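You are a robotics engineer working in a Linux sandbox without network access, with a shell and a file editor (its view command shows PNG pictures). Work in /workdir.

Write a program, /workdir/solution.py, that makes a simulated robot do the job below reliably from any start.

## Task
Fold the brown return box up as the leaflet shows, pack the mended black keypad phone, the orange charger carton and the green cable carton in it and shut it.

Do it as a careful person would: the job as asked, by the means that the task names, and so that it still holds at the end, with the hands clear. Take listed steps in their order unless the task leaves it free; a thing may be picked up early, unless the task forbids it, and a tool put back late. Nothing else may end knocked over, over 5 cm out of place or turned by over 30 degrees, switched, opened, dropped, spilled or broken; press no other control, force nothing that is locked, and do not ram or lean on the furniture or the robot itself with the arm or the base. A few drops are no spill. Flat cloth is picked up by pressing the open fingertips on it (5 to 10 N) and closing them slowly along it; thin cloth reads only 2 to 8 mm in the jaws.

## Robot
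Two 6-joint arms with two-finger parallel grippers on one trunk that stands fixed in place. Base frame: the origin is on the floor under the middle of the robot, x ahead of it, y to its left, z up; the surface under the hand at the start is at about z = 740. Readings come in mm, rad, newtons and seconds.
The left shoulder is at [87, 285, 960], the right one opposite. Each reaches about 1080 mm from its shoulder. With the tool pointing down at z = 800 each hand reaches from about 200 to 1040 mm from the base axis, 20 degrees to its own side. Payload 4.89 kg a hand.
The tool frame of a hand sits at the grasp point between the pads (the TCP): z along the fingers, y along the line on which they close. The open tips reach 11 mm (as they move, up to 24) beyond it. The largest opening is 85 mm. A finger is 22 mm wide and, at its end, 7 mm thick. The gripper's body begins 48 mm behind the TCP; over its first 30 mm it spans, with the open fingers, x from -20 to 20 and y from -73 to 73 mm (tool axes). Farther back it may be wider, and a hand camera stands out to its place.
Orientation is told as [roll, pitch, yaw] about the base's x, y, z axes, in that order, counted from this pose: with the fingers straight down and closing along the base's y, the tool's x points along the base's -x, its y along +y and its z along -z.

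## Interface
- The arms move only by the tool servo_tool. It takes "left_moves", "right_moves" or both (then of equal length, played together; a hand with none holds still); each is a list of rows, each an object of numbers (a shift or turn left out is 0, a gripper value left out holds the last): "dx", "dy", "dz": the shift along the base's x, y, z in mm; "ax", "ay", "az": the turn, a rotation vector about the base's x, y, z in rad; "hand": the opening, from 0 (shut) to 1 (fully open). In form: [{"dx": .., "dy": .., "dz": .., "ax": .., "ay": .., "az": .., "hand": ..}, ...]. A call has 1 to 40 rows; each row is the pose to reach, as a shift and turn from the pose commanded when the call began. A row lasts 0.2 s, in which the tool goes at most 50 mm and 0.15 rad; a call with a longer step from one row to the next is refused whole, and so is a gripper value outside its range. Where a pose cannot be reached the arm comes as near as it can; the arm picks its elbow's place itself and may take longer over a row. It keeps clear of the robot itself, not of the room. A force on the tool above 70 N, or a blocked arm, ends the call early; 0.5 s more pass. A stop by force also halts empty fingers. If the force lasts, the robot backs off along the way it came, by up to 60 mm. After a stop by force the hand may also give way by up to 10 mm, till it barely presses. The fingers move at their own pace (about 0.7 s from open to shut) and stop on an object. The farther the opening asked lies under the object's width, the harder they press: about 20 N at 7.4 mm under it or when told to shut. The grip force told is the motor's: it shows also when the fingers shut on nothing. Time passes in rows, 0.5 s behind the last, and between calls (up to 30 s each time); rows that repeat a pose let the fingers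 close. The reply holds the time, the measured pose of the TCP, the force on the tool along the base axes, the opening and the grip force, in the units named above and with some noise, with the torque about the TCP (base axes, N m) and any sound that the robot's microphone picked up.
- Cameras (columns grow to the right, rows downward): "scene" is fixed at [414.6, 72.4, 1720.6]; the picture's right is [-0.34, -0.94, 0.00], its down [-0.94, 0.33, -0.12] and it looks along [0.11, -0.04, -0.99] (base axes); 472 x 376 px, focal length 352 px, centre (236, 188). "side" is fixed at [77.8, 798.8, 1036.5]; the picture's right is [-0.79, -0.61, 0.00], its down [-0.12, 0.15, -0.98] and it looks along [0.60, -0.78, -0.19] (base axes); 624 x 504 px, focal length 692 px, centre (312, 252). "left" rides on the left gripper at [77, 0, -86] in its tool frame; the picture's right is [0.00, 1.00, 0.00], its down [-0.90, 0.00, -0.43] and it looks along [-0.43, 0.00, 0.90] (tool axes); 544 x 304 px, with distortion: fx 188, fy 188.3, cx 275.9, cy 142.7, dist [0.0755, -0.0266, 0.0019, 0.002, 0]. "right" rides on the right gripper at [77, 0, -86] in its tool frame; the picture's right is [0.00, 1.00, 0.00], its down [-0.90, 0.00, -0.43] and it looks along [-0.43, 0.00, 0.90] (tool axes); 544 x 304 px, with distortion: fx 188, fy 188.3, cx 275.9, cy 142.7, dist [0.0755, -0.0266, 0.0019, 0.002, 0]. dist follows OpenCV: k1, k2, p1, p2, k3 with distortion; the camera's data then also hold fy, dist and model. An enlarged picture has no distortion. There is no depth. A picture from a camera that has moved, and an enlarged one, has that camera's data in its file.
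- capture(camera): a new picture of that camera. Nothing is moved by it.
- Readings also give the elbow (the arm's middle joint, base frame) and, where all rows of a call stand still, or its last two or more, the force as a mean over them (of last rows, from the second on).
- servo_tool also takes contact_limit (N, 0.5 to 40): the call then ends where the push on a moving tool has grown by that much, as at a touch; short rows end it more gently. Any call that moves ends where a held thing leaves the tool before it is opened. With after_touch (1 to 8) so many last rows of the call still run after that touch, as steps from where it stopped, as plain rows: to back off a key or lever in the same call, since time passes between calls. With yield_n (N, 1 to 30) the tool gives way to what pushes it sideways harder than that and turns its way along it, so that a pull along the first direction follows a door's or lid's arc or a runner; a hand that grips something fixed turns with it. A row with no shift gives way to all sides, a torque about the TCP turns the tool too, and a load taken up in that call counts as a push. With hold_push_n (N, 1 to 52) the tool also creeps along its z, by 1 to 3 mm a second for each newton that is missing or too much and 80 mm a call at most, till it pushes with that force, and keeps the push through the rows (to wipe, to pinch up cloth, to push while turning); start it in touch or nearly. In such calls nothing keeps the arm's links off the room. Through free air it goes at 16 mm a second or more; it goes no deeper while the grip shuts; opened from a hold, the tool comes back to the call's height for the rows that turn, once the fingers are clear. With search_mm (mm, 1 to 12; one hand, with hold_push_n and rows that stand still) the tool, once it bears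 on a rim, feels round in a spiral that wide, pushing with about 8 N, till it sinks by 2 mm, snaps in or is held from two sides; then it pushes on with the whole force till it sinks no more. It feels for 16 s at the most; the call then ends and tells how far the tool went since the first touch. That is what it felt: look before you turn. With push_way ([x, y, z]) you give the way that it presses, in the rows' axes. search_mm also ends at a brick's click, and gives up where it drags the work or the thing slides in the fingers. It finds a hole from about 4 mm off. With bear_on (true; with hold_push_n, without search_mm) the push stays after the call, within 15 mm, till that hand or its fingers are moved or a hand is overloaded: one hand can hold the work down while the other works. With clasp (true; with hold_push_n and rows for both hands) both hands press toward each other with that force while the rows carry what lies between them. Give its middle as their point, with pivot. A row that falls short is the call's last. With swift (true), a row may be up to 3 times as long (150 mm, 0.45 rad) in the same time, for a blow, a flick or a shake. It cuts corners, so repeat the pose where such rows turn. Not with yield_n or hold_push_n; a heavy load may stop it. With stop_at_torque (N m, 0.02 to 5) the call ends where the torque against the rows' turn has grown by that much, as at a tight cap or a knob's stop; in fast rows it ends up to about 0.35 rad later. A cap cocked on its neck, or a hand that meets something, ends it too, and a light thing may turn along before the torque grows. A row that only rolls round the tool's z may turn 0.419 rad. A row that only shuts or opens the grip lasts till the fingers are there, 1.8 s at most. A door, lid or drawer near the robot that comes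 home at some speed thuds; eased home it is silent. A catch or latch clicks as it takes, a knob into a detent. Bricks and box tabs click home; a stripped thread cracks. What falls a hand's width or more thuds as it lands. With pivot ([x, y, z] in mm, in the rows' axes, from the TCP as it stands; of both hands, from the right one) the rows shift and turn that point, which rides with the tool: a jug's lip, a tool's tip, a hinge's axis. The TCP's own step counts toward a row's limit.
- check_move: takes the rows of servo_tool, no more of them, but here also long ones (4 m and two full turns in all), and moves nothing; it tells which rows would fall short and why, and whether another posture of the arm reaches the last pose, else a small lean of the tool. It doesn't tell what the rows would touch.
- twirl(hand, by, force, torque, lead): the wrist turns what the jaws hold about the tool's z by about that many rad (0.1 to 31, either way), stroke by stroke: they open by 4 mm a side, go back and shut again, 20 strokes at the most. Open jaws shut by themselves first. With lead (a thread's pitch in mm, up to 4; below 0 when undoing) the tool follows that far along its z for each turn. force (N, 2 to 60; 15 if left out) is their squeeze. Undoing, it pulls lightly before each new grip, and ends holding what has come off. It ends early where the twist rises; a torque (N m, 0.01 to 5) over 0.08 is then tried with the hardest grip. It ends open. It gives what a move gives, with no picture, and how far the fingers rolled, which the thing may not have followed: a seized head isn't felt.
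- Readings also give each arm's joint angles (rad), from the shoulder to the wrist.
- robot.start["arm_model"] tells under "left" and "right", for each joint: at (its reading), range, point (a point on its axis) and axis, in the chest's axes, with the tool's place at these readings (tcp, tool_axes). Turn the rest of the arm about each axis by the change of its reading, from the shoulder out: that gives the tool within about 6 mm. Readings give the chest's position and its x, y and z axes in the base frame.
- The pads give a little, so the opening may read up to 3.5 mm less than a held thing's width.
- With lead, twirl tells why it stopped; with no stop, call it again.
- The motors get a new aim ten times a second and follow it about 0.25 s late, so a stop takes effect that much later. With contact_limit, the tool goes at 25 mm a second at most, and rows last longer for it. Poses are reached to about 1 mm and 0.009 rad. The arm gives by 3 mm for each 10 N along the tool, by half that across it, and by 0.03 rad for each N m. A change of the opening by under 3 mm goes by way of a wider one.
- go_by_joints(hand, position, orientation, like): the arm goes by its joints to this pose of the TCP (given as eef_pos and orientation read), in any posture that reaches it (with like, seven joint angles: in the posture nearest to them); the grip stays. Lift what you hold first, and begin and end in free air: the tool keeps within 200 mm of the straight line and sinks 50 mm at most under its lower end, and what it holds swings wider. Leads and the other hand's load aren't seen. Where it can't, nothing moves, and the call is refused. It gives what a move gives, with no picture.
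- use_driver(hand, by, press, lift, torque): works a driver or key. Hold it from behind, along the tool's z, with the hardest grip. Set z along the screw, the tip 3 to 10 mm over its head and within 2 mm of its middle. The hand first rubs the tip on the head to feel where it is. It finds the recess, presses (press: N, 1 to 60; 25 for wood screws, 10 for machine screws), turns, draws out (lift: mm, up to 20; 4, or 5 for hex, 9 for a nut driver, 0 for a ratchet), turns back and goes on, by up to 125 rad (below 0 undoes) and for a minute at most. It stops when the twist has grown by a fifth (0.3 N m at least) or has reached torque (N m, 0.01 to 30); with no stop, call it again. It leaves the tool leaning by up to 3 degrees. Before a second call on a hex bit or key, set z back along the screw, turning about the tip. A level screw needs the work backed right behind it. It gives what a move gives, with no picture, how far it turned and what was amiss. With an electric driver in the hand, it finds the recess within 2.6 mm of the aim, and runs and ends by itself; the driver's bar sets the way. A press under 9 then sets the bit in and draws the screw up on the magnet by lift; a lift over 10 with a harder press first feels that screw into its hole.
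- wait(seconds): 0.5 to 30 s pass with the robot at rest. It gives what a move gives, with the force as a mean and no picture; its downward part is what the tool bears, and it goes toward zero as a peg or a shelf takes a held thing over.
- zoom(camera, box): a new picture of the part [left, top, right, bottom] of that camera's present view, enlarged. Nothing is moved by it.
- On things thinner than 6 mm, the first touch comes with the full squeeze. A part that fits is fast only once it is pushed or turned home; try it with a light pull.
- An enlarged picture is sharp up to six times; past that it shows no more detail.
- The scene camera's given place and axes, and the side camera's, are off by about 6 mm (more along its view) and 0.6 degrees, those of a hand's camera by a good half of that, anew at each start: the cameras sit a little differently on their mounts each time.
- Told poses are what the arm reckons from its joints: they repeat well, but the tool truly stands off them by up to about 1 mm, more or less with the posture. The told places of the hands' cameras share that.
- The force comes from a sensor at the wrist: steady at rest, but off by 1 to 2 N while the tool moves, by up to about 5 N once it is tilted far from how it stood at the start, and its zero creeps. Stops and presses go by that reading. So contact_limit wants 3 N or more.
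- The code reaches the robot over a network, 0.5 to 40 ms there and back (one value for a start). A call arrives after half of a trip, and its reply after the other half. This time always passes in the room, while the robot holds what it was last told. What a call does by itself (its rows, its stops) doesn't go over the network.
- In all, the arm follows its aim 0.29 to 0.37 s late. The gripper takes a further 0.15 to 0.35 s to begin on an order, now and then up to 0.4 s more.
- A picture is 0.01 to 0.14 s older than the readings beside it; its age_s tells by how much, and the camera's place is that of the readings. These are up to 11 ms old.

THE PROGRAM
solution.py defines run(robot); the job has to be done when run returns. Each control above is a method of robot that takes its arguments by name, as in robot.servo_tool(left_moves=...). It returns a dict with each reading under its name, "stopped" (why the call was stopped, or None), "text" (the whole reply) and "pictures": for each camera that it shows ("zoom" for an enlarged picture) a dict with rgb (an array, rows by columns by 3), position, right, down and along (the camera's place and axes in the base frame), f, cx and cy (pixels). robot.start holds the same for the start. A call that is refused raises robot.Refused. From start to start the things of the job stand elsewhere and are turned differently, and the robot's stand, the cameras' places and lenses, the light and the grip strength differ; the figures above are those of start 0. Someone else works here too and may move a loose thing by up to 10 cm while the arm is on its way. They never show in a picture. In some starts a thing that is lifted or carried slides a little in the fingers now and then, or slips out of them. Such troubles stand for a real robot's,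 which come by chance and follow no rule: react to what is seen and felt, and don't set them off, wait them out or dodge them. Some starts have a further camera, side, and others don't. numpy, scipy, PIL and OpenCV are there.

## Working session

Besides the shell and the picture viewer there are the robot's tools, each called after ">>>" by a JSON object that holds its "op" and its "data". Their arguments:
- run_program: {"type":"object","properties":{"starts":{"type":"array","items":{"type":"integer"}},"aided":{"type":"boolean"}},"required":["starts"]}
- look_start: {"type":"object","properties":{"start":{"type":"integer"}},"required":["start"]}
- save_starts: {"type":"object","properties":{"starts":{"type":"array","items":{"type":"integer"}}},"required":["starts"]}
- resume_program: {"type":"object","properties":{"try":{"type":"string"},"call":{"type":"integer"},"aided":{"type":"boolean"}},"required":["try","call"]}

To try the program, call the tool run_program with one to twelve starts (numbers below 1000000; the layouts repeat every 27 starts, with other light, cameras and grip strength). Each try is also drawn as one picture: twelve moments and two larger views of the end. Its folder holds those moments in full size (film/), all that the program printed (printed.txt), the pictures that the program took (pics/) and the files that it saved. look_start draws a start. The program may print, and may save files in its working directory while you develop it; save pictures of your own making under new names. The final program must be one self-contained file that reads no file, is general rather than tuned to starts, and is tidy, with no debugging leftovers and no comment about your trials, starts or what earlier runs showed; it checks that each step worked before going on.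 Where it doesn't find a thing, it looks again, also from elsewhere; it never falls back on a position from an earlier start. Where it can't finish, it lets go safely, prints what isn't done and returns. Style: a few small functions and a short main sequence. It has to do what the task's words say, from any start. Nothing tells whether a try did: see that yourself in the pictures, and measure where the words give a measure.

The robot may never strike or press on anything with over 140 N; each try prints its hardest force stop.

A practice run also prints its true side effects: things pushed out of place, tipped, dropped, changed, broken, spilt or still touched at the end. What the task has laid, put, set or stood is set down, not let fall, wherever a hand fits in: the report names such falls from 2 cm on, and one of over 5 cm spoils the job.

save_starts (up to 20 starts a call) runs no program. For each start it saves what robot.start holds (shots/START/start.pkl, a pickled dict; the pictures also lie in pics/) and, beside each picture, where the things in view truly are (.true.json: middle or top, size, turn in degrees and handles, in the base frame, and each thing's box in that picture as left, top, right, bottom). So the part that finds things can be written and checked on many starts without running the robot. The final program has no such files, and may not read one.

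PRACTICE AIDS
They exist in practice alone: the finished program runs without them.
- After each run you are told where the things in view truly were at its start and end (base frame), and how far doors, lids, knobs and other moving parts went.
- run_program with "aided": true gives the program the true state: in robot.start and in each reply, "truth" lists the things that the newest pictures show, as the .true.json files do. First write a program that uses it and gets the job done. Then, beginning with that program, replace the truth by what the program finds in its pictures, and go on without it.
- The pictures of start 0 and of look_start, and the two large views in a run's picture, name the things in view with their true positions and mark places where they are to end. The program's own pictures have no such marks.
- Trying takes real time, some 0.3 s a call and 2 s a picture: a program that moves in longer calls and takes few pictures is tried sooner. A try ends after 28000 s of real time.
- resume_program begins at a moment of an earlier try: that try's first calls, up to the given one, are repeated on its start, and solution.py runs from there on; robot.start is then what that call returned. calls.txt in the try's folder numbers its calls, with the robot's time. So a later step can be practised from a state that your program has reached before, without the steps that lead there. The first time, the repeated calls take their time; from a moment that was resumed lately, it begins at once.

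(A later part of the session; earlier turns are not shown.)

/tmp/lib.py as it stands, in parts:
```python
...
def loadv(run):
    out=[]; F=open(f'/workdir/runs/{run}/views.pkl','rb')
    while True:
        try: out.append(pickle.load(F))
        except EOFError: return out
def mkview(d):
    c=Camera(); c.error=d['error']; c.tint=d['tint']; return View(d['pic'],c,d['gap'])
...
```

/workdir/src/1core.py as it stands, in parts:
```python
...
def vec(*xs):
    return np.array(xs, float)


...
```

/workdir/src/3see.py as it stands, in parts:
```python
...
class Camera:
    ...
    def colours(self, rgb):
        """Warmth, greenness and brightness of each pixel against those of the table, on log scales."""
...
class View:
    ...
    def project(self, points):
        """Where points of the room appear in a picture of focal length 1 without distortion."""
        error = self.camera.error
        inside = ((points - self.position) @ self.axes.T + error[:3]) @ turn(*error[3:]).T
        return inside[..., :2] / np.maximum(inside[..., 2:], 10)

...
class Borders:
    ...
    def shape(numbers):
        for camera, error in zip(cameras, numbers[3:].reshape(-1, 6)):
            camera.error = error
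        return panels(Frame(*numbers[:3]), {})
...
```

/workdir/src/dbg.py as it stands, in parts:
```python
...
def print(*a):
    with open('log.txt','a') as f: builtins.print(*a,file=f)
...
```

```bash
cd /workdir && cat > /tmp/o1.py <<'EOF'
exec(open('/tmp/lib.py').read())
rows=[]
for run in sys.argv[1:]:
    V=loadv(run); T=V[-1]['truth']; t=T['orange charger carton']; t=V[1]['truth'].get('orange charger carton',t)
    row=[]
    for d in V[:4]:
        d=dict(d,error=V[-1]['error']*0); v=mkview(d)
        r=v.project(vec(*t['centre'])[None]+(0,0,12)); p=cv2.projectPoints(np.c_[r,[1]],np.zeros(3),np.zeros(3),v.lens,v.distortion)[0][0,0].astype(int)
        im=np.pad(d['pic']['rgb'],((40,40),(40,40),(0,0))); warm,green,light=v.camera.colours(d['pic']['rgb'])
        m=d['pic']['rgb'].copy(); m[v.masks['thing']]=255; m[v.masks['ground']]=(0,0,200); m[v.masks['card']]=(0,160,0); m[v.masks['orange']]=(255,0,0); m=np.pad(m,((40,40),(40,40),(0,0)))
        sl=np.s_[max(p[1]+15,0):max(p[1]+15,0)+50,max(p[0]+15,0):max(p[0]+15,0)+50]
        if im[sl].shape[:2]!=(50,50): row.append(np.zeros((50,100,3),np.uint8)); continue
        row.append(np.hstack([im[sl],m[sl]]))
        s2=np.s_[max(p[1]-12,0):p[1]+12,max(p[0]-12,0):p[0]+12]; k=warm[s2]>np.percentile(warm[s2],90)
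        print(run,d['hand'],'tint',np.round(v.camera.tint,2).tolist(),'orange w/g/l',[round(float(a[s2][k].mean()),2) for a in (warm,green,light)],d['pic']['rgb'][s2][k].mean(0),'card',[round(float(np.median(a[v.masks['card']])),2) for a in (warm,green,light)])
    rows.append(np.hstack(row))
cv2.imwrite('/workdir/pics/m.png',cv2.resize(np.vstack(rows)[...,::-1],None,fx=3,fy=3,interpolation=cv2.INTER_NEAREST))
EOF
python3 /tmp/o1.py 072_start17 055_start4 064_start6 067_start44 064_start16
```

```text
072_start17 left tint [-0.25, 0.09000000357627869, 5.150000095367432] orange w/g/l [0.97, 0.03, 0.03] [247.7 180.8 114. ] card [0.74, 0.07, 0.06]
072_start17 right tint [-0.2199999988079071, 0.05999999865889549, 5.170000076293945] orange w/g/l [1.07, 0.04, -0.16] [226.7 152.7  90.9] card [0.72, 0.08, -0.0]
072_start17 left tint [-0.23000000417232513, 0.09000000357627869, 5.239999771118164] orange w/g/l [0.79, 0.09, 0.04] [248.  202.8 135.9] card [0.75, 0.07, 0.01]
072_start17 right tint [-0.20000000298023224, 0.05000000074505806, 5.190000057220459] orange w/g/l [0.98, 0.08, -0.03] [249.6 176.6 107.9] card [0.71, 0.08, -0.03]
055_start4 left tint [-0.25, 0.09000000357627869, 5.03000020980835] orange w/g/l [1.35, 0.0, -0.7] [129.7  76.   38.3] card [0.73, 0.08, 0.0]
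055_start4 right tint [-0.029999999329447746, 0.029999999329447746, 4.989999771118164] orange w/g/l [1.01, 0.0, -0.02] [232.9 141.2  80.7] card [0.72, 0.09, -0.01]
055_start4 left tint [-0.25, 0.07999999821186066, 5.150000095367432] orange w/g/l [1.19, 0.04, -0.45] [177.5 115.4  62.3] card [0.73, 0.08, -0.01]
055_start4 right tint [-0.019999999552965164, 0.029999999329447746, 4.909999847412109] orange w/g/l [1.02, 0.0, 0.06] [231.  137.9  77.9] card [0.72, 0.09, -0.03]
064_start6 left tint [-0.20000000298023224, 0.03999999910593033, 4.949999809265137] orange w/g/l [1.51, 0.07, -0.29] [197.8 104.8  47.6] card [0.75, 0.08, 0.07]
064_start6 right tint [-0.15000000596046448, 0.0, 5.139999866485596] orange w/g/l [1.1, 0.1, -0.23] [217.9 140.4  78.6] card [0.72, 0.08, 0.02]
064_start6 left tint [-0.20000000298023224, 0.03999999910593033, 5.059999942779541] orange w/g/l [1.39, 0.06, -0.21] [226.6 125.9  60.3] card [0.75, 0.07, 0.05]
064_start6 right tint [-0.1599999964237213, 0.009999999776482582, 5.179999828338623] orange w/g/l [1.01, 0.13, -0.1] [237.8 161.   92.2] card [0.73, 0.08, 0.04]
067_start44 left tint [-0.4000000059604645, 0.05999999865889549, 4.96999979019165] orange w/g/l [1.16, -0.02, -0.1] [192.9 131.2  83.7] card [0.74, 0.06, 0.09]
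067_start44 right tint [-0.30000001192092896, 0.07999999821186066, 5.03000020980835] orange w/g/l [1.2, -0.0, -0.11] [212.7 137.9  81.2] card [0.73, 0.07, 0.0]
067_start44 left tint [-0.38999998569488525, 0.05000000074505806, 4.989999771118164] orange w/g/l [1.15, -0.01, 0.02] [215.7 147.6  95. ] card [0.75, 0.06, 0.03]
067_start44 right tint [-0.2800000011920929, 0.07000000029802322, 5.070000171661377] orange w/g/l [1.09, -0.03, 0.04] [243.5 161.6 101. ] card [0.71, 0.08, -0.03]
064_start16 left tint [-0.41999998688697815, 0.03999999910593033, 4.760000228881836] orange w/g/l [1.41, -0.01, -0.32] [136.1  81.9  46. ] card [0.67, 0.07, 0.15]
064_start16 right tint [-0.3700000047683716, 0.05000000074505806, 4.800000190734863] orange w/g/l [1.33, 0.01, -0.3] [149.5  93.3  54.1] card [0.76, 0.08, 0.02]
064_start16 left tint [-0.4099999964237213, 0.03999999910593033, 4.820000171661377] orange w/g/l [1.34, -0.01, -0.22] [155.7  95.7  55.4] card [0.78, 0.06, 0.08]
064_start16 right tint [-0.3700000047683716, 0.05000000074505806, 4.860000133514404] orange w/g/l [1.31, -0.01, -0.16] [177.4 110.6  65.3] card [0.76, 0.08, 0.02]
```

View /workdir/pics/m.png

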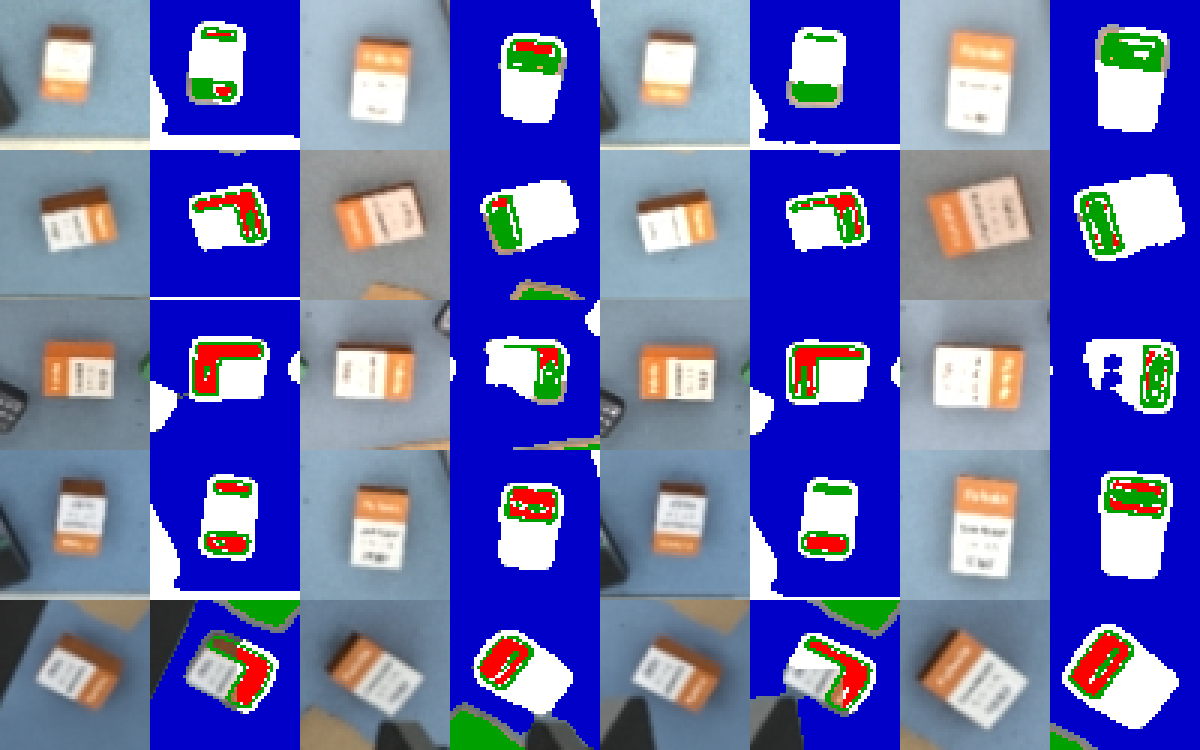

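```bash
cd /workdir && wc -l src/*.py && cat src/3see.py
```

```text
  169 src/1core.py
   66 src/2model.py
  216 src/3see.py
   94 src/4scene.py
  150 src/5goods.py
  255 src/6fold.py
   52 src/7main.py
   91 src/dbg.py
 1093 total


# ---------------------------------------------------------------- seeing

CELL = 3.0  # of the map of the table
MAP = np.stack(np.meshgrid(np.arange(120, 1020, CELL), np.arange(-480, 540, CELL), TABLE, indexing="ij"), -1)[:, :, 0]


def grown(mask, by):
    """The mask grown by so many cells, or shrunk if that is negative."""
    disc = cv2.getStructuringElement(cv2.MORPH_ELLIPSE, (2 * abs(by) + 1,) * 2)
    return (cv2.dilate if by > 0 else cv2.erode)(mask.astype(np.uint8), disc) > 0


def solid(mask):
    """The mask without its thin lines and specks."""
    return grown(grown(mask, -2), 2)


def largest(mask):
    _, labels, stats, _ = cv2.connectedComponentsWithStats(mask.astype(np.uint8))
    return labels == 1 + np.argmax(stats[1:, cv2.CC_STAT_AREA]) if len(stats) > 1 else mask


def cells_between(low, high):
    return ((MAP[..., :2] >= low) & (MAP[..., :2] <= high)).all(2)


def footprint(solids):
    """The cells of the map under these convex bodies."""
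    mask = np.zeros(MAP.shape[:2], np.uint8)
    for corners in solids:
        cv2.fillConvexPoly(mask, cv2.convexHull(np.round((corners - MAP[0, 0])[:, 1::-1] / CELL).astype(np.int32)), 1)
    return mask > 0


class Camera:
    """What is learnt about a hand's camera: the table's colour in it, and how far it sits off its told place."""

    def __init__(self):
        self.tint, self.error = None, np.zeros(6)

    def colours(self, rgb):
        """Warmth, greenness and brightness of each pixel against those of the table, on log scales."""
        r, g, b = np.log(cv2.GaussianBlur(rgb.astype(np.float32), (0, 0), 0.7) + 4).transpose(2, 0, 1)
        colours = np.dstack([r - b, 2 * g - r - b, (r + g + b) / 3])
        lit = colours[(colours[..., 2] > 4.1) & (abs(colours[..., 1] - 0.07) < 0.2)]
        if self.tint is None:  # the table is the bluest of the large areas
            levels = np.arange(-0.8, 0.3, 0.02)
            warmth = next((w for w in levels if np.sum(abs(lit[:, 0] - w) < 0.05) > 0.025 * r.size), -0.35) + 0.04
        else:
            warmth = self.tint[0]
        table = lit[abs(lit[:, 0] - warmth) < 0.12]
        if self.tint is None or len(table) > 0.03 * r.size:
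            self.tint = np.median(table, 0)
        return (colours - self.tint).transpose(2, 0, 1)


class View:
    """A picture from a hand's camera, sorted into colours."""

    def __init__(self, picture, camera, gap):
        self.camera, self.position = camera, vec(*picture["position"])
        self.axes = np.array([picture[way] for way in ("right", "down", "along")])
        self.lens = np.array([[picture["f"], 0, picture["cx"]], [0, picture.get("fy", picture["f"]), picture["cy"]], [0, 0, 1]])
        self.distortion = vec(*picture.get("dist", [0] * 5))
        warm, green, light = camera.colours(picture["rgb"])
        down, right = abs((np.indices(warm.shape).T.clip((self.lens[1, 2], 0)) - self.lens[1::-1, 2]).T / picture["f"])
        fingers = (down > 0.03 + gap / 800 + 0.4 * np.maximum(right - 0.15 - gap / 230, 0)) & ((right > gap / 280) | (down > 0.7))
        plain = abs(green) < 0.25
        table = (abs(warm) < 0.18) & plain & (light > -0.6)
        card = (warm > 0.6) & (warm < 1.0) & plain & (light > -1.1)
        ground = solid(card) | solid(table & (warm < 0.15 + 0.16 * light))
        thing = solid(~(ground | fingers))
        self.masks = {"table": table, "bare": solid(table & (warm + green < 0.17)), "card": card, "ground": ground, "thing": thing,
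                      "orange": thing & (warm > 1.05) & (light > -1.1), "green": thing & (green > 0.45) & (light > -1.1),
                      "black": thing & (light < -0.6) & (warm < 0.55)}

    def project(self, points):
        """Where points of the room appear in a picture of focal length 1 without distortion."""
        error = self.camera.error
        inside = ((points - self.position) @ self.axes.T + error[:3]) @ turn(*error[3:]).T
        return inside[..., :2] / np.maximum(inside[..., 2:], 10)

    def sample(self, points, *names):
        """Whether the picture shows these colours at these points of the room."""
        rays = self.project(points).reshape(-1, 2).clip(-1.6, 1.6)
        pixels = cv2.projectPoints(np.c_[rays, np.ones(len(rays))], np.zeros(3), np.zeros(3), self.lens, self.distortion)[0]
        x, y = np.round(pixels[:, 0]).astype(int).T
        height, width = self.masks["table"].shape
        within = (x >= 0) & (x < width) & (y >= 0) & (y < height) & (abs(rays) < 1.6).all(1)
        return [(within & self.masks[name][y % height, x % width]).reshape(points.shape[:-1]) for name in names]

    def border(self, inner, outer):
        """Points of the picture where two colours meet."""
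        y, x = np.nonzero(grown(self.masks[inner], 2) & grown(self.masks[outer], 2))
        pixels = np.c_[x, y][::3].astype(float)
        return cv2.undistortPoints(pixels[:, None], self.lens, self.distortion)[:, 0] if len(x) else np.zeros((0, 2))

    def outside(self, solids, points):
        """How many pixels the points lie outside the outline of the convex bodies."""
        nearest = np.full(len(points), np.inf)
        for corners in solids:
            flat = self.project(corners)
            hull = flat[cv2.convexHull(flat.astype(np.float32), returnPoints=False)[:, 0]]
            normals = (np.roll(hull, -1, 0) - hull)[:, ::-1] * (1, -1)
            normals /= np.linalg.norm(normals, axis=1, keepdims=True) + 1e-12
            nearest = np.minimum(nearest, (points @ normals.T - (hull * normals).sum(1)).max(1))
        return nearest * self.lens[0, 0]


class Borders:
    """The borders between two colours in some views, to which the outline of a shape is fitted."""

    def __init__(self, views, inner, outer, around, within):
        self.points = [(view, view.border(inner, outer)) for view in views]
        self.points = [(view, points[abs(view.outside(around, points)) < within]) for view, points in self.points]

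    def gaps(self, solids):
        return np.concatenate([view.outside(solids, points) for view, points in self.points])

    def misfit(self, solids, scale=2.0):
        gaps = self.gaps(solids) / scale
        return gaps / np.sqrt(1 + gaps ** 2)

    def share(self, solids):
        """The share of the border near the bodies that lies on their outline."""
        gaps = abs(self.gaps(solids))
        return np.sum(gaps < 2.5) / (np.sum(gaps < 10) + 20)

    def fit(self, shape, guess, doubt):
        """Changes the numbers in `guess` till the bodies that `shape` makes of them match the borders."""
        numbers = guess = vec(*guess)
        for scale in (6, 1.5):
            numbers = least_squares(lambda n: np.r_[self.misfit(shape(n), scale), (n - guess) / doubt], numbers,
                                    x_scale=doubt, ftol=1e-4, max_nfev=25).x
        return numbers


def chart(views, *names, height=0.0):
    """Maps that tell where the views show these colours, so high over the table."""
    return np.any([view.sample(MAP + vec(0, 0, height), *names) for view in views], axis=0)


def search(score, ring_score, shape, yaws):
    """The frame in which the footprint of `shape` covers most of one score, and a ring round it most of the other."""
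    centre, found = (150, 170), []
    for yaw in yaws:
        mask = footprint(shape(Frame(*MAP[centre][:2], yaw)))
        ring = grown(mask, 5) & ~mask
        reach = abs(np.argwhere(ring) - centre).max()
        part = np.s_[centre[0] - reach:centre[0] + reach + 1, centre[1] - reach:centre[1] + reach + 1]
        match = sum(cv2.filter2D(values.astype(np.float32), -1, pattern[part].astype(np.float32), borderType=cv2.BORDER_CONSTANT)
                    for values, pattern in ((score, mask), (ring_score, ring)))
        found.append((match.max(), Frame(*MAP.reshape(-1, 3)[match.argmax(), :2], yaw)))
    return max(found, key=lambda pair: pair[0])[1]


def search_box(views, folds, yaws):
    card, table = 1.0 * chart(views, "card", "table")
    return search(card - table, table - card, lambda frame: panels(frame, folds), yaws)


def fit_box(views, box, folds, creases=()):
    """Fits the box, and the angles of the creases named, to the views. Returns them, or None if it doesn't fit."""
    folds, borders = dict(folds), Borders(views, "card", "table", panels(box, folds), 60)
    box = Frame(*borders.fit(lambda n: panels(Frame(*n), folds), [*box.origin[:2], box.yaw], vec(50, 50, 20)))
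    for name in creases:
        cost = lambda angle: np.sum(borders.misfit(panels(box, {**folds, name: angle})) ** 2) + abs(angle - folds[name]) / 8
        folds[name] = min(range(-45, 106, 3), key=cost)
    loose = [name for name in ("back wall", "lid", "flap", "left wing", "right wing") if name in folds]
    state = lambda n: (Frame(*n[:3]), {**folds, **dict(zip(loose, n[3:]))})
    found = state(borders.fit(lambda n: panels(*state(n)), [*box.origin[:2], box.yaw, *map(folds.get, loose)],
                              vec(50, 50, 20, *[5] * len(loose))))
    log_fit(*found, {*creases, *loose}, borders.share(panels(*found)))
    return found if borders.share(panels(*found)) > 0.85 else None


def find_box(views, box, folds, creases):
    """Fits the box where it was last, with the creases at the angles expected or half of them; or else round the best
    match on the map, which raised panels blur."""
    def guesses():
        yield box, {**folds, **creases}
        yield box, {**folds, **{name: angle / 2 for name, angle in creases.items()}}
        rough = search_box(views, {**folds, **creases}, box.yaw + np.arange(-45, 46, 3))
        for x in (0, -25, 25, -50, 50):
            yield Frame(*rough.world((x, 0, 0))[:2], rough.yaw), {**folds, **creases}
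    return next(filter(None, (fit_box(views, *guess, creases) for guess in guesses())), None)


def calibrate(views, cameras, box):
    """Fits the cameras' errors to views of the flat blank from different sides."""
    def shape(numbers):
        for camera, error in zip(cameras, numbers[3:].reshape(-1, 6)):
            camera.error = error
        return panels(Frame(*numbers[:3]), {})
    doubt = np.r_[50, 50, 20, np.tile([1.5, 1.5, 1.5, 0.15, 0.15, 0.15], len(cameras))]
    borders = Borders(views, "card", "table", panels(box, {}), 24)
    solids = shape(borders.fit(shape, np.r_[box.origin[:2], box.yaw, np.zeros(6 * len(cameras))], doubt))
    log_fit(box, {}, (), borders.share(solids))
    return borders.share(solids) > 0.75


def find_good(views, good, area, box):
    """The frame of a good, if the views show it in that area of the map."""
    foreign = [other.colour for other in GOODS if other.colour not in (good.colour, "black")]
    ground = chart(views, "ground")[0] | chart(views, "ground", height=good.height)[0]
    thing, own, *others = 1.0 * (chart(views, "thing", good.colour, *foreign, height=good.height) & area & ~ground)
    shape = lambda frame: [frame.world(body(good))]
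    rough = search(thing + 2 * own - ground - 4 * sum(others), ground - thing, shape, range(-90, 90, 10))
    z = TABLE + CARD * all(abs(box.local(rough.origin)[:2]) < (FLOOR_X, FLOOR_Y))
    borders = Borders(views, "thing", "ground", shape(rough), 12)
    found = Frame(*borders.fit(lambda n: shape(Frame(*n, z)), [*rough.origin[:2], rough.yaw], vec(10, 10, 10)), z)
    top = footprint(shape(found))
    log_good(good, rough, found, own[top].mean(), thing[top].mean(), borders.share(shape(found)))
    return found if own[top].mean() > 0.06 and thing[top].mean() > 0.4 and borders.share(shape(found)) > 0.35 else None
```

```bash
cd /workdir && cat src/1core.py src/2model.py
```

```text
"""Folds the return box as its leaflet shows, packs the phone and the two cartons in it and shuts it.

Everything is found with the hands' cameras. One hand holds the card down while the shut fingers of the
other fold it, and each step is looked at before the next. Lengths are in mm, angles in degrees.
"""
from collections import namedtuple
from contextlib import suppress
from functools import partial

import cv2
import numpy as np
from scipy.optimize import least_squares
from scipy.spatial.transform import Rotation

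SIDE = {"left": 1, "right": -1}
OTHER = {"left": "right", "right": "left"}
DOWN = np.diag([-1.0, 1.0, -1.0])  # the tool's axes at orientation [0, 0, 0]
OPEN = 85.0
TABLE = 740.0


class Missed(Exception):
    """A step went wrong, and may be tried again."""


class Failed(Exception):
    """The job can't be finished."""


def require(condition, otherwise):
    if not condition:
        raise Missed(otherwise)


# ---------------------------------------------------------------- frames and arms

def vec(*xs):
    return np.array(xs, float)


def polar(radius, angle):
    return radius * vec(np.cos(np.radians(angle)), np.sin(np.radians(angle)))


def turn(x=0.0, y=0.0, z=0.0):
    """Rotation matrix of a rotation vector."""
    return Rotation.from_rotvec([x, y, z], degrees=True).as_matrix()


def wrapped(angle, period=360):
    return (angle + period / 2) % period - period / 2


def tip_reach(gap):
    """How far the fingertips stand beyond the TCP at this opening."""
    return float(np.interp(gap, [0, 20, 40, 60, 85], [24, 24, 22.3, 18.8, 11]))


class Frame:
    """A level frame, on the table unless a height is given."""

    def __init__(self, x, y, yaw=0.0, z=TABLE):
        self.origin, self.yaw, self.axes = vec(x, y, z), yaw, turn(z=yaw)

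    def world(self, p):
        return np.asarray(p, float) @ self.axes.T + self.origin

    def local(self, p):
        return (np.asarray(p, float) - self.origin) @ self.axes

    def near(self, other, mm, degrees, period=360):
        return np.linalg.norm((self.origin - other.origin)[:2]) < mm and abs(wrapped(self.yaw - other.yaw, period)) < degrees

    def pose(self, point, yaw=0.0, lean=(0, 0), gap=0.0, touch=(0, 0)):
        """The pose of a hand whose fingertips are at `point`: their middle, or the spot `touch` (x, y) beside it.
        The hand's body leans by so many degrees toward x and y."""
        tilt = turn(-lean[1], lean[0])
        tcp = vec(*point) - tilt @ vec(*touch, -tip_reach(gap))
        return self.world(tcp), self.axes @ tilt @ turn(z=yaw) @ DOWN, gap


class Arms:
    """Both arms, moved through lists of poses (position, axes, opening)."""

    def __init__(self, robot):
        self.robot, self.state, self.clicks = robot, robot.start, 0
        self.aim = {hand: self.pose(hand) for hand in SIDE}

    def pose(self, hand):
        axes = Rotation.from_euler("xyz", self.state[hand + "_orientation"]).as_matrix() @ DOWN
        return vec(*self.state[hand + "_eef_pos"]), axes, self.state[hand + "_opening"]

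    def force(self, hand):
        return vec(*self.state[hand + "_contact_force"])

    def above_aim(self, hand):
        return self.pose(hand)[0][2] - self.aim[hand][0][2]

    def note(self, reply):
        self.state = reply
        self.clicks += reply["text"].partition("heard:")[2].count("click")

    def wait(self, seconds):
        self.note(self.robot.wait(seconds=seconds))

    def steps(self, hand, poses, speed):
        """The way through the poses, cut into rows of 0.2 s at `speed` mm/s."""
        rows, (p, axes, _) = [], self.aim[hand]
        for q, new_axes, gap in poses:
            spin = Rotation.from_matrix(new_axes @ axes.T).as_rotvec()
            n = max(1, int(np.ceil(max(np.linalg.norm(q - p) / (0.2 * speed), np.linalg.norm(spin) / 0.14) - 0.01)))
            rows += [(p + (q - p) * t, Rotation.from_rotvec(spin * t).as_matrix() @ axes, gap) for t in np.arange(1, n + 1) / n]
            p, axes = q, new_axes
        return rows

    def row(self, hand, pose):
        p, axes, _ = self.aim[hand]
        numbers = [*(pose[0] - p), *Rotation.from_matrix(pose[1] @ axes.T).as_rotvec(), np.clip(pose[2] / OPEN, 0, 1)]
        return dict(zip(("dx", "dy", "dz", "ax", "ay", "az", "hand"), map(float, numbers)))

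    def move(self, speed=230.0, touch=None, **ways):
        """Moves the hands named through their poses. With `touch` (N) it ends at a touch and tells if there was one."""
        for hand, poses in ways.items():
            p, axes, gap = self.aim[hand]
            if np.trace(poses[0][1] @ axes.T) < -0.85:  # a half turn has to go by the middle of the wrist's range
                self.go(hand, (p, DOWN, gap))
        rows = {hand: self.steps(hand, poses, speed) for hand, poses in ways.items()}
        count = max(map(len, rows.values()))
        for first in range(0, count, 40):
            call = {"contact_limit": touch} if touch else {}
            for hand, way in rows.items():
                part = [way[i * len(way) // count] for i in range(count)][first:first + 40]
                call[hand + "_moves"] = [self.row(hand, pose) for pose in part]
                self.aim[hand] = part[-1]
            self.note(self.robot.servo_tool(**call))
            stopped, short = self.state["stopped"], "hand out of reach" in self.state["text"]
            if stopped or short:
                for hand in SIDE if stopped else ways:
                    self.aim[hand] = (*self.pose(hand)[:2], self.aim[hand][2])
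                if stopped and "as much as was asked" in stopped:
                    return True
                raise Missed(stopped or "a pose is out of reach")
        return False

    def go(self, hand, *poses, **options):
        return self.move(**{hand: poses}, **options)

    def both(self, way, **options):
        """Moves both hands; `way` gives the poses for the left (1) and the right (-1) one."""
        return self.move(**{hand: way(s) for hand, s in SIDE.items()}, **options)

    def shifted(self, hand, by, gap=None):
        p, axes, old_gap = self.aim[hand]
        return p + by, axes, old_gap if gap is None else gap

    def rise(self, height=110):
        """Takes the hands that are lower straight up to this height over the table."""
        lack = {hand: TABLE + height - self.aim[hand][0][2] for hand in SIDE}
        ways = {hand: [self.shifted(hand, vec(0, 0, mm))] for hand, mm in lack.items() if mm > 5}
        if ways:
            self.move(150, **ways)

    def let_go(self):
        """Sets down what the right hand may still hold, and takes the hands up."""
        (p, axes, gap), opening = self.aim["right"], self.pose("right")[2]
        if opening > gap + 4:
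            self.go("right", (vec(*p[:2], TABLE + 20), axes, gap), touch=4)
            self.go("right", self.shifted("right", 0, opening + 8))
        self.rise()


# ---------------------------------------------------------------- the box and the goods
# The box's frame lies under the middle of its floor; x runs toward the lid, y to the left.

FLOOR_X, FLOOR_Y, WALL, CARD = 61.5, 96.5, 47.0, 3.0
EAR_X, FRONT = 58.2, 98.9  # FRONT: from the front wall's crease to the inner wall's edge
LID, LIP, WING_Y = 113.0, 38.5, 92.0  # LIP: the width of the lid's flap and wings
FLAP_X = FLOOR_X + WALL + LID
MIDDLE = vec(48, 0, 0)  # of the flat blank


def strip(x0, x1, y0, y1=None):
    """The outline of a panel that lies evenly about the x axis."""
    return [(x0, y0), (x1, y1 or y0), (x1, -(y1 or y0)), (x0, -y0)]


PANELS = {  # name: the panel it hangs on, a point of the crease, the crease's axis, the outline
    "floor": (None, (0, 0), (0, 0), strip(-FLOOR_X, FLOOR_X, FLOOR_Y)),
    "front wall": ("floor", (-FLOOR_X, 0), (0, 1), strip(-FLOOR_X, -108.6, 98.7)),
    "wall top": ("front wall", (-108.6, 0), (0, 1), strip(-108.6, -115.6, 94)),
    "inner wall": ("wall top", (-115.6, 0), (0, 1), strip(-115.6, -160.4, 91)),
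    "back wall": ("floor", (FLOOR_X, 0), (0, -1), strip(FLOOR_X, 108.5, FLOOR_Y)),
    "lid": ("back wall", (108.5, 0), (0, -1), strip(108.5, FLAP_X, 92.8)),
    "flap": ("lid", (FLAP_X, 0), (0, -1), strip(FLAP_X, 259.7, 87, 74.5)),
}
LEFT_PANELS = {
    "side": ("floor", (0, FLOOR_Y), (1, 0), [(-58.5, 96.5), (58.5, 96.5), (58.5, 143.7), (-58.5, 143.7)]),
    "back ear": ("{} side", (EAR_X, 0), (0, -1), [(58, 100), (112.7, 100), (112.7, 131), (93, 141.8), (58, 141.8)]),
    "front ear": ("{} side", (-EAR_X, 0), (0, 1), [(-58, 100), (-117.7, 100), (-117.7, 131), (-97.5, 141.8), (-58, 141.8)]),
    "wing": ("lid", (0, WING_Y), (1, 0), [(215, 92), (199, 130.7), (157, 130.7), (131, 116), (120, 105), (115, 92)]),
    "tab": ("inner wall", (0, 0), (0, 0), [(-160, 37), (-163.5, 37), (-163.5, 70), (-160, 70)]),
}
PANELS.update({f"{hand} {name}": (parent.format(hand), vec(1, s) * crease, vec(s, 1) * axis, vec(1, s) * outline)
               for hand, s in SIDE.items() for name, (parent, crease, axis, outline) in LEFT_PANELS.items()})

# twist: the hand's yaw against the long side; grip: where the fingertips take it (ahead of its middle, and how high);
# spot: its place and yaw in the box, where the fingers have room beside it
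Good = namedtuple("Good", "name colour length width height twist grip spot")
GOODS = [Good("phone", "black", 104, 45, 16, 0, (-8, 3), (25, 30, 90)),
         Good("charger carton", "orange", 68, 44, 24, 0, (-13, 11), (1, -50, 0)),
         Good("cable carton", "green", 70, 38, 18, -90, (0, 6), (-23, 25, 90))]


def prism(outline, height):
    return np.array([(x, y, z) for z in (0, height) for x, y in outline], float)


def body(good):
    return prism(strip(-good.length / 2, good.length / 2, good.width / 2), good.height)


def panels(box, folds):
    """The corners of each panel, with the creases at these angles."""
    placed, solids = {None: (box.axes, box.origin)}, []
    for name, (parent, crease, axis, outline) in PANELS.items():
        (axes, shift), hinge = placed[parent], vec(*crease, CARD / 2)
        bend = turn(*vec(*axis) * folds.get(name, 0))
        placed[name] = axes, shift = axes @ bend, axes @ (hinge - bend @ hinge) + shift
        solids.append(prism(outline, CARD) @ axes.T + shift)
    return solids


def blank_at(middle, yaw):
    """The frame of the blank that has its middle here."""
    return Frame(*(middle - turn(z=yaw) @ MIDDLE)[:2], yaw)
```

```bash
cd /workdir && cat src/4scene.py src/5goods.py; cat /tmp/lib.py /tmp/o1.py
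```

```text
# ---------------------------------------------------------------- what is known of the room
# A station is where the left hand takes a picture: x, y, z, yaw and lean. The right hand mirrors it.

WIDE = [(0, 240, 380, -90, -8), (0, 110, 380, -90, 0)]
CLOSE = [(0, 100, 170, -90, 0), (-20, 125, 200, 0, 0), (-30, 150, 200, 60, 0)]


class Scene:
    """Looks at the table, and keeps what was last seen of it, of the box and its creases, and of the goods."""

    def __init__(self, robot):
        self.arms, self.cameras = Arms(robot), {hand: Camera() for hand in SIDE}
        self.box, self.folds, self.goods, self.views = None, {}, {}, []
        self.corners, self.leaflet = None, None

    def pictures(self, *hands):
        self.arms.wait(0.5)
        shots = {hand: self.arms.robot.capture(camera=hand)["pictures"][hand] for hand in hands}
        return [View(shot, self.cameras[hand], self.arms.pose(hand)[2]) for hand, shot in shots.items()]

    def visit(self, spot, stations):
        """The views from these stations over a spot of the table."""
        views, frame = [], Frame(*spot[:2])
        self.arms.rise()
        for x, y, z, yaw, lean in stations:
            self.arms.both(lambda s: [frame.pose((x, y * s, z), yaw * s, (0, lean * s), OPEN)])
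            views += self.pictures(*SIDE)
        return views

    def survey(self):
        """Finds the flat blank, learns the cameras' errors from it and maps the table."""
        for x in (530, 450, 580):
            wide = self.visit((x, 30), WIDE)
            self.box = search_box(wide, {}, range(-180, 180, 4))
            close = self.visit(self.box.world(MIDDLE), CLOSE)
            found = calibrate(close, self.cameras.values(), self.box) and fit_box(close, self.box, {})
            if found:
                self.box = found[0]
                self.map_table(wide)
                return self.find_goods(GOODS, wide)
        raise Failed("the flat box isn't to be seen")

    def map_table(self, views):
        """Finds the table's edges, where long rows and columns of it end, and the part that the leaflet hides."""
        (table, bare), blank = chart(views, "table", "bare"), footprint(panels(self.box, {}))
        x, y = MAP[(bare | blank).sum(1) > 100, 0, 0], MAP[0, (bare | blank).sum(0) > 100, 1]
        require(len(x) and len(y), "the table isn't to be seen")
        self.corners = vec(x[0], y[0]), vec(MAP[bare.sum(1) > 20, 0, 0][-1], y[-1])
        hidden = cells_between(*self.corners) & ~solid(table) & ~grown(blank, 3)
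        self.leaflet = footprint([MAP[hidden & grown(largest(grown(hidden, -9)), 13)]])

    def area(self):
        """Where goods may lie; they can reach over onto the table to the right."""
        return cells_between(self.corners[0] - (-6, 70), self.corners[1] - 6) & ~grown(self.leaflet, 2)

    def find_goods(self, goods, views=None):
        for x in (self.corners[0][0] + 250, 450, 580):
            views = views or self.visit((max(x, 450), 30), WIDE)
            found = {good: find_good(views, good, self.area(), self.box) for good in goods}
            self.goods.update(found)
            goods, views = [good for good in goods if not found[good]], None
            if not goods:
                return
        raise Failed(f"the {goods[0].name} isn't to be seen")

    def look(self, creases=(), x=MIDDLE[0]):
        """Finds the box anew and measures the creases named; `creases` tells the angles that are expected."""
        for station in CLOSE + WIDE:
            self.views = self.visit(self.box.world((x, 0, 0)), [station])
            found = find_box(self.views, self.box, self.folds, dict(creases))
            if found:
                self.box, self.folds = found
                return
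        raise Failed("the box isn't to be seen")

    def off_leaflet(self, box):
        """The frame, brought toward the robot till the blank and the fingers at its sides clear the leaflet."""
        near = grown(self.leaflet, 4)
        while (footprint(carried(box)) & near).any():
            box = Frame(box.origin[0] - CELL, box.origin[1], box.yaw)
        return box

    def work_place(self, before=195, behind=0):
        """Where the box is folded: within easy reach, with so much table before its middle and room behind its flap."""
        front, y = self.corners[0][0], min(self.corners[1][1] - 185, 220)
        x = np.clip(430, front + before, front + 230)
        return Frame(self.off_leaflet(Frame(x + behind, y)).origin[0] - behind, y)


def carried(box):
    """The flat blank with the fingers that carry it."""
    return panels(box, {}) + [box.world(prism(strip(20, 56, 172), 0))]


# ---------------------------------------------------------------- moving the goods, with the right hand

def span(good):
    return good.length if good.twist else good.width


def gripping(good, place, up, gap):
    """The pose of the hand that holds the good so far above this place."""
    ahead, low = good.grip
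    hand = Frame(*place.origin[:2], place.yaw + good.twist, place.origin[2])
    return *hand.pose((ahead, 0, low + up), gap=span(good))[:2], min(gap, OPEN)


def hover(scene, good):
    """Goes over the good, and follows it till a picture shows it right under the hand. Returns its place."""
    for _ in range(5):
        place = scene.goods[good]
        place = Frame(*place.origin[:2], wrapped(place.yaw + good.twist, 180) - good.twist)
        scene.arms.move(left=[scene.work_place().pose((0, 260, 200), -90, gap=OPEN)], right=[gripping(good, place, 85, OPEN)])
        nearby = cells_between(place.origin[:2] - 170, place.origin[:2] + 170)
        found = scene.goods[good] = find_good(scene.pictures("right"), good, scene.area() & nearby, scene.box)
        if not found:
            scene.find_goods([good])
        elif found.near(place, 20, 20, 180):
            return Frame(*found.origin[:2], place.yaw + wrapped(found.yaw - place.yaw, 180), found.origin[2])
    raise Missed(f"the {good.name} isn't where it was seen")


def set_down(arms, good, way):
    """Carries the good through the places, each at its height, and lowers it. Tells whether it came all the way down."""
    at = lambda place, up: gripping(good, place, up, span(good) - 9)
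    arms.go("right", at(*way[0]), speed=120)
    arms.go("right", *[at(*point) for point in way[1:]], at(*way[-1]), speed=200)
    arms.go("right", at(way[-1][0], -2), touch=4)
    log(arms, way[-1][0], 'set down', 'right')
    return arms.pose("right")[0][2] < at(way[-1][0], 8)[0][2]


def move_good(scene, good, *way):
    """Picks the good up and sets it down at the end of the way, or puts it back if there is no room."""
    arms, place = scene.arms, hover(scene, good)
    wide = span(good) + 16
    arms.go("right", gripping(good, place, 32, wide))
    require(not arms.go("right", gripping(good, place, 0, wide), touch=6), f"the fingers have no room at the {good.name}")
    arms.go("right", gripping(good, place, 0, span(good) - 9))
    log(arms, place, 'gripped', 'right')
    held = abs(arms.pose("right")[2] - span(good)) < 5
    way = [(place, 85 if scene.folds and scene.box.local(place.origin)[1] > -170 else 32), *way]  # over the lid, or beside it
    arrived = held and set_down(arms, good, way)
    if held and not arrived:
        set_down(arms, good, way[::-1])
    arms.go("right", arms.shifted("right", 0, span(good) + 6 if arrived else min(wide, OPEN)))
    require(arrived, f"the {good.name} found no room" if held else f"the {good.name} wasn't gripped")
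    scene.goods[good] = way[-1][0]


def park(scene, good, zone):
    """Sets the good on the nearest free spot outside the zone."""
    others = footprint([place.world(body(other)) for other, place in scene.goods.items() if other != good])
    taken = ~cells_between(scene.corners[0] + (25, -10), scene.corners[1]) | grown(scene.leaflet, 8) | grown(others, 4)
    distance = np.linalg.norm(MAP - scene.goods[good].origin, axis=2) / 1000
    goal = search(1 - distance - 100 * (taken | grown(zone, 3)), -20.0 * taken,
                  lambda frame: [frame.world(body(good))], vec(-45, 0, 45) - good.twist)
    move_good(scene, good, (goal, 32))
    scene.arms.rise()


def pack(scene, good):
    x, y, yaw = good.spot
    at = lambda y: Frame(*scene.box.world((x, y, 0))[:2], scene.box.yaw + yaw, TABLE + CARD)
    move_good(scene, good, (at(-175), 56), (at(y), 56))


def in_box(scene, good):
    """Whether the last look showed the good's colour on the box's floor."""
    inside = footprint([scene.box.world(prism(strip(-FLOOR_X + 10, FLOOR_X - 6, FLOOR_Y - 3), 0))])
    seen = np.sum(chart(scene.views, good.colour, height=good.height + CARD)[0] & inside) * CELL ** 2
    log_seen(good, seen / (good.length * good.width))
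    return seen > 0.1 * good.length * good.width


# ---------------------------------------------------------------- laying the blank out

def way_to(scene, goal):
    """Frames from the blank's place to the goal, turning about its middle; a step is one row for either hand."""
    start, end, yaw = scene.box.world(MIDDLE), goal.world(MIDDLE), wrapped(scene.box.yaw)
    count = int(max(np.linalg.norm(end - start) / 20, abs(yaw) / 5)) + 2
    return [scene.off_leaflet(blank_at(start + t * (end - start), yaw * (1 - t))) for t in np.linspace(0, 1, count)]


def carry_blank(scene, way, flip):
    """Takes the flat blank between both hands by the edges of its sides, and moves it along the way."""
    arms, table = scene.arms, {1: 0, -1: 0}  # the height at which either hand feels the table

    def at(s, frame, clear, z):
        point = (38, flip * s * (FLOOR_Y + WALL + clear), table[s] + z)
        lean = np.clip((335 - frame.world(point)[0]) / 5, 0, 10) * frame.axes[0, :2]  # keeps a near arm off the trunk
        return frame.pose(point, 90 - 90 * flip, lean, touch=(0, -7 * flip * s))

    def stop_at(*points, speed=230):
        for clear, z in points:
            arms.both(lambda s: [at(s, scene.box, clear, z)], speed=speed)

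    def aside(s):
        return [(vec(at(s, scene.box, 0, 0)[0][0], scene.box.world(MIDDLE)[1] + 140 * s, TABLE + 160), DOWN, 0)]
    arms.both(aside)
    stop_at((4, 80), (4, 7))
    stop_at((4, -3), speed=6)
    table.update({s: max(arms.above_aim(hand) - 3, -1.5) for hand, s in SIDE.items()})
    try:
        stop_at((4, -0.7), (-4.5, -0.7), (-4.5, 4), speed=12)
        for leg in np.array_split(way, len(way) // 7 + 1):
            squeeze = flip * (arms.force("left") - arms.force("right")) @ scene.box.axes[:, 1] / 2
            log(arms, scene.box, 'squeezed', 'left', 'right')
            require(squeeze > 2.5, "the blank isn't between the hands")
            arms.both(lambda s: [at(s, frame, -4.5, 4) for frame in leg])
            scene.box = leg[-1]
        log(arms, scene.box, 'carried', 'left', 'right')
        stop_at((-4.5, 1.5), speed=12)
    finally:
        arms.move(30, **{hand: [arms.shifted(hand, scene.box.axes @ (0, 12 * flip * s, 4))] for hand, s in SIDE.items()})
    arms.rise()
    arms.both(aside)


def lay_out(scene):
    """Brings the blank to the work place with its front wall toward the robot, after moving goods out of its way."""
    goal = scene.work_place()
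    for _ in range(15):
        way = way_to(scene, goal)
        zone = footprint([solid for frame in [scene.box, *way] for solid in carried(frame)])
        zone = grown(zone, 4) | footprint([goal.world(prism(strip(-190, 295, 178), 0))])
        blocking = [good for good in GOODS if (footprint([scene.goods[good].world(body(good))]) & zone).any()]
        try:
            if blocking:
                park(scene, blocking[0], zone)
                continue
            if scene.box.near(goal, 12, 4):
                return
            if -110 < way[0].yaw < 85:
                carry_blank(scene, way, 1)
            else:  # too far for the wrists: the hands take it the other way round for a first part
                carry_blank(scene, [frame for frame in way if not -98 < frame.yaw < 73], -1)
        except Missed as why:
            print("trouble:", why)
            scene.arms.let_go()
        scene.look()
    raise Failed("the blank isn't laid out")
import pickle,time,json,sys,glob
for f in sorted(glob.glob('/workdir/src/[0-9]*.py')): exec(open(f).read())
np.set_printoptions(precision=1,suppress=True,linewidth=200)
NAMES={'phone':'mended black keypad phone','charger carton':'orange charger carton','cable carton':'green cable carton'}
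STARTS=[1, 2, 3, 5, 6, 8, 9, 10, 12, 14, 17, 19]
def load(n):
    V=pickle.load(open(f'/workdir/runs/037_start{n}/views.pkl','rb')); return V,V[0]['truth']
def tframe(t): return Frame(*t['centre'][:2],wrapped(t['yaw']+90))
def loadv(run):
    out=[]; F=open(f'/workdir/runs/{run}/views.pkl','rb')
    while True:
        try: out.append(pickle.load(F))
        except EOFError: return out
def mkview(d):
    c=Camera(); c.error=d['error']; c.tint=d['tint']; return View(d['pic'],c,d['gap'])
def truefolds(T):
    T={**{k:{'now':0} for k in list(PANELS)+['lid flap','left lid wing','right lid wing']},**T}
    return {k:T[{'flap':'lid flap','left wing':'left lid wing','right wing':'right lid wing'}.get(k,k)]['now'] for k in PANELS if k!='floor' and 'tab' not in k}
def draw(view,d,solids,im=None,col=(255,0,0)):
    im=d['pic']['rgb'].copy() if im is None else im
    for c in solids:
        r=view.project(c).clip(-1.6,1.6); p=cv2.projectPoints(np.c_[r,np.ones(len(r))],np.zeros(3),np.zeros(3),view.lens,view.distortion)[0]
        cv2.polylines(im,[cv2.convexHull(np.round(p).astype(np.int32))],True,col,1)
    return im
exec(open('/tmp/lib.py').read())
rows=[]
for run in sys.argv[1:]:
    V=loadv(run); T=V[-1]['truth']; t=T['orange charger carton']; t=V[1]['truth'].get('orange charger carton',t)
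    row=[]
    for d in V[:4]:
        d=dict(d,error=V[-1]['error']*0); v=mkview(d)
        r=v.project(vec(*t['centre'])[None]+(0,0,12)); p=cv2.projectPoints(np.c_[r,[1]],np.zeros(3),np.zeros(3),v.lens,v.distortion)[0][0,0].astype(int)
        im=np.pad(d['pic']['rgb'],((40,40),(40,40),(0,0))); warm,green,light=v.camera.colours(d['pic']['rgb'])
        m=d['pic']['rgb'].copy(); m[v.masks['thing']]=255; m[v.masks['ground']]=(0,0,200); m[v.masks['card']]=(0,160,0); m[v.masks['orange']]=(255,0,0); m=np.pad(m,((40,40),(40,40),(0,0)))
        sl=np.s_[max(p[1]+15,0):max(p[1]+15,0)+50,max(p[0]+15,0):max(p[0]+15,0)+50]
        if im[sl].shape[:2]!=(50,50): row.append(np.zeros((50,100,3),np.uint8)); continue
        row.append(np.hstack([im[sl],m[sl]]))
        s2=np.s_[max(p[1]-12,0):p[1]+12,max(p[0]-12,0):p[0]+12]; k=warm[s2]>np.percentile(warm[s2],90)
        print(run,d['hand'],'tint',np.round(v.camera.tint,2).tolist(),'orange w/g/l',[round(float(a[s2][k].mean()),2) for a in (warm,green,light)],d['pic']['rgb'][s2][k].mean(0),'card',[round(float(np.median(a[v.masks['card']])),2) for a in (warm,green,light)])
    rows.append(np.hstack(row))
cv2.imwrite('/workdir/pics/m.png',cv2.resize(np.vstack(rows)[...,::-1],None,fx=3,fy=3,interpolation=cv2.INTER_NEAREST))
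```

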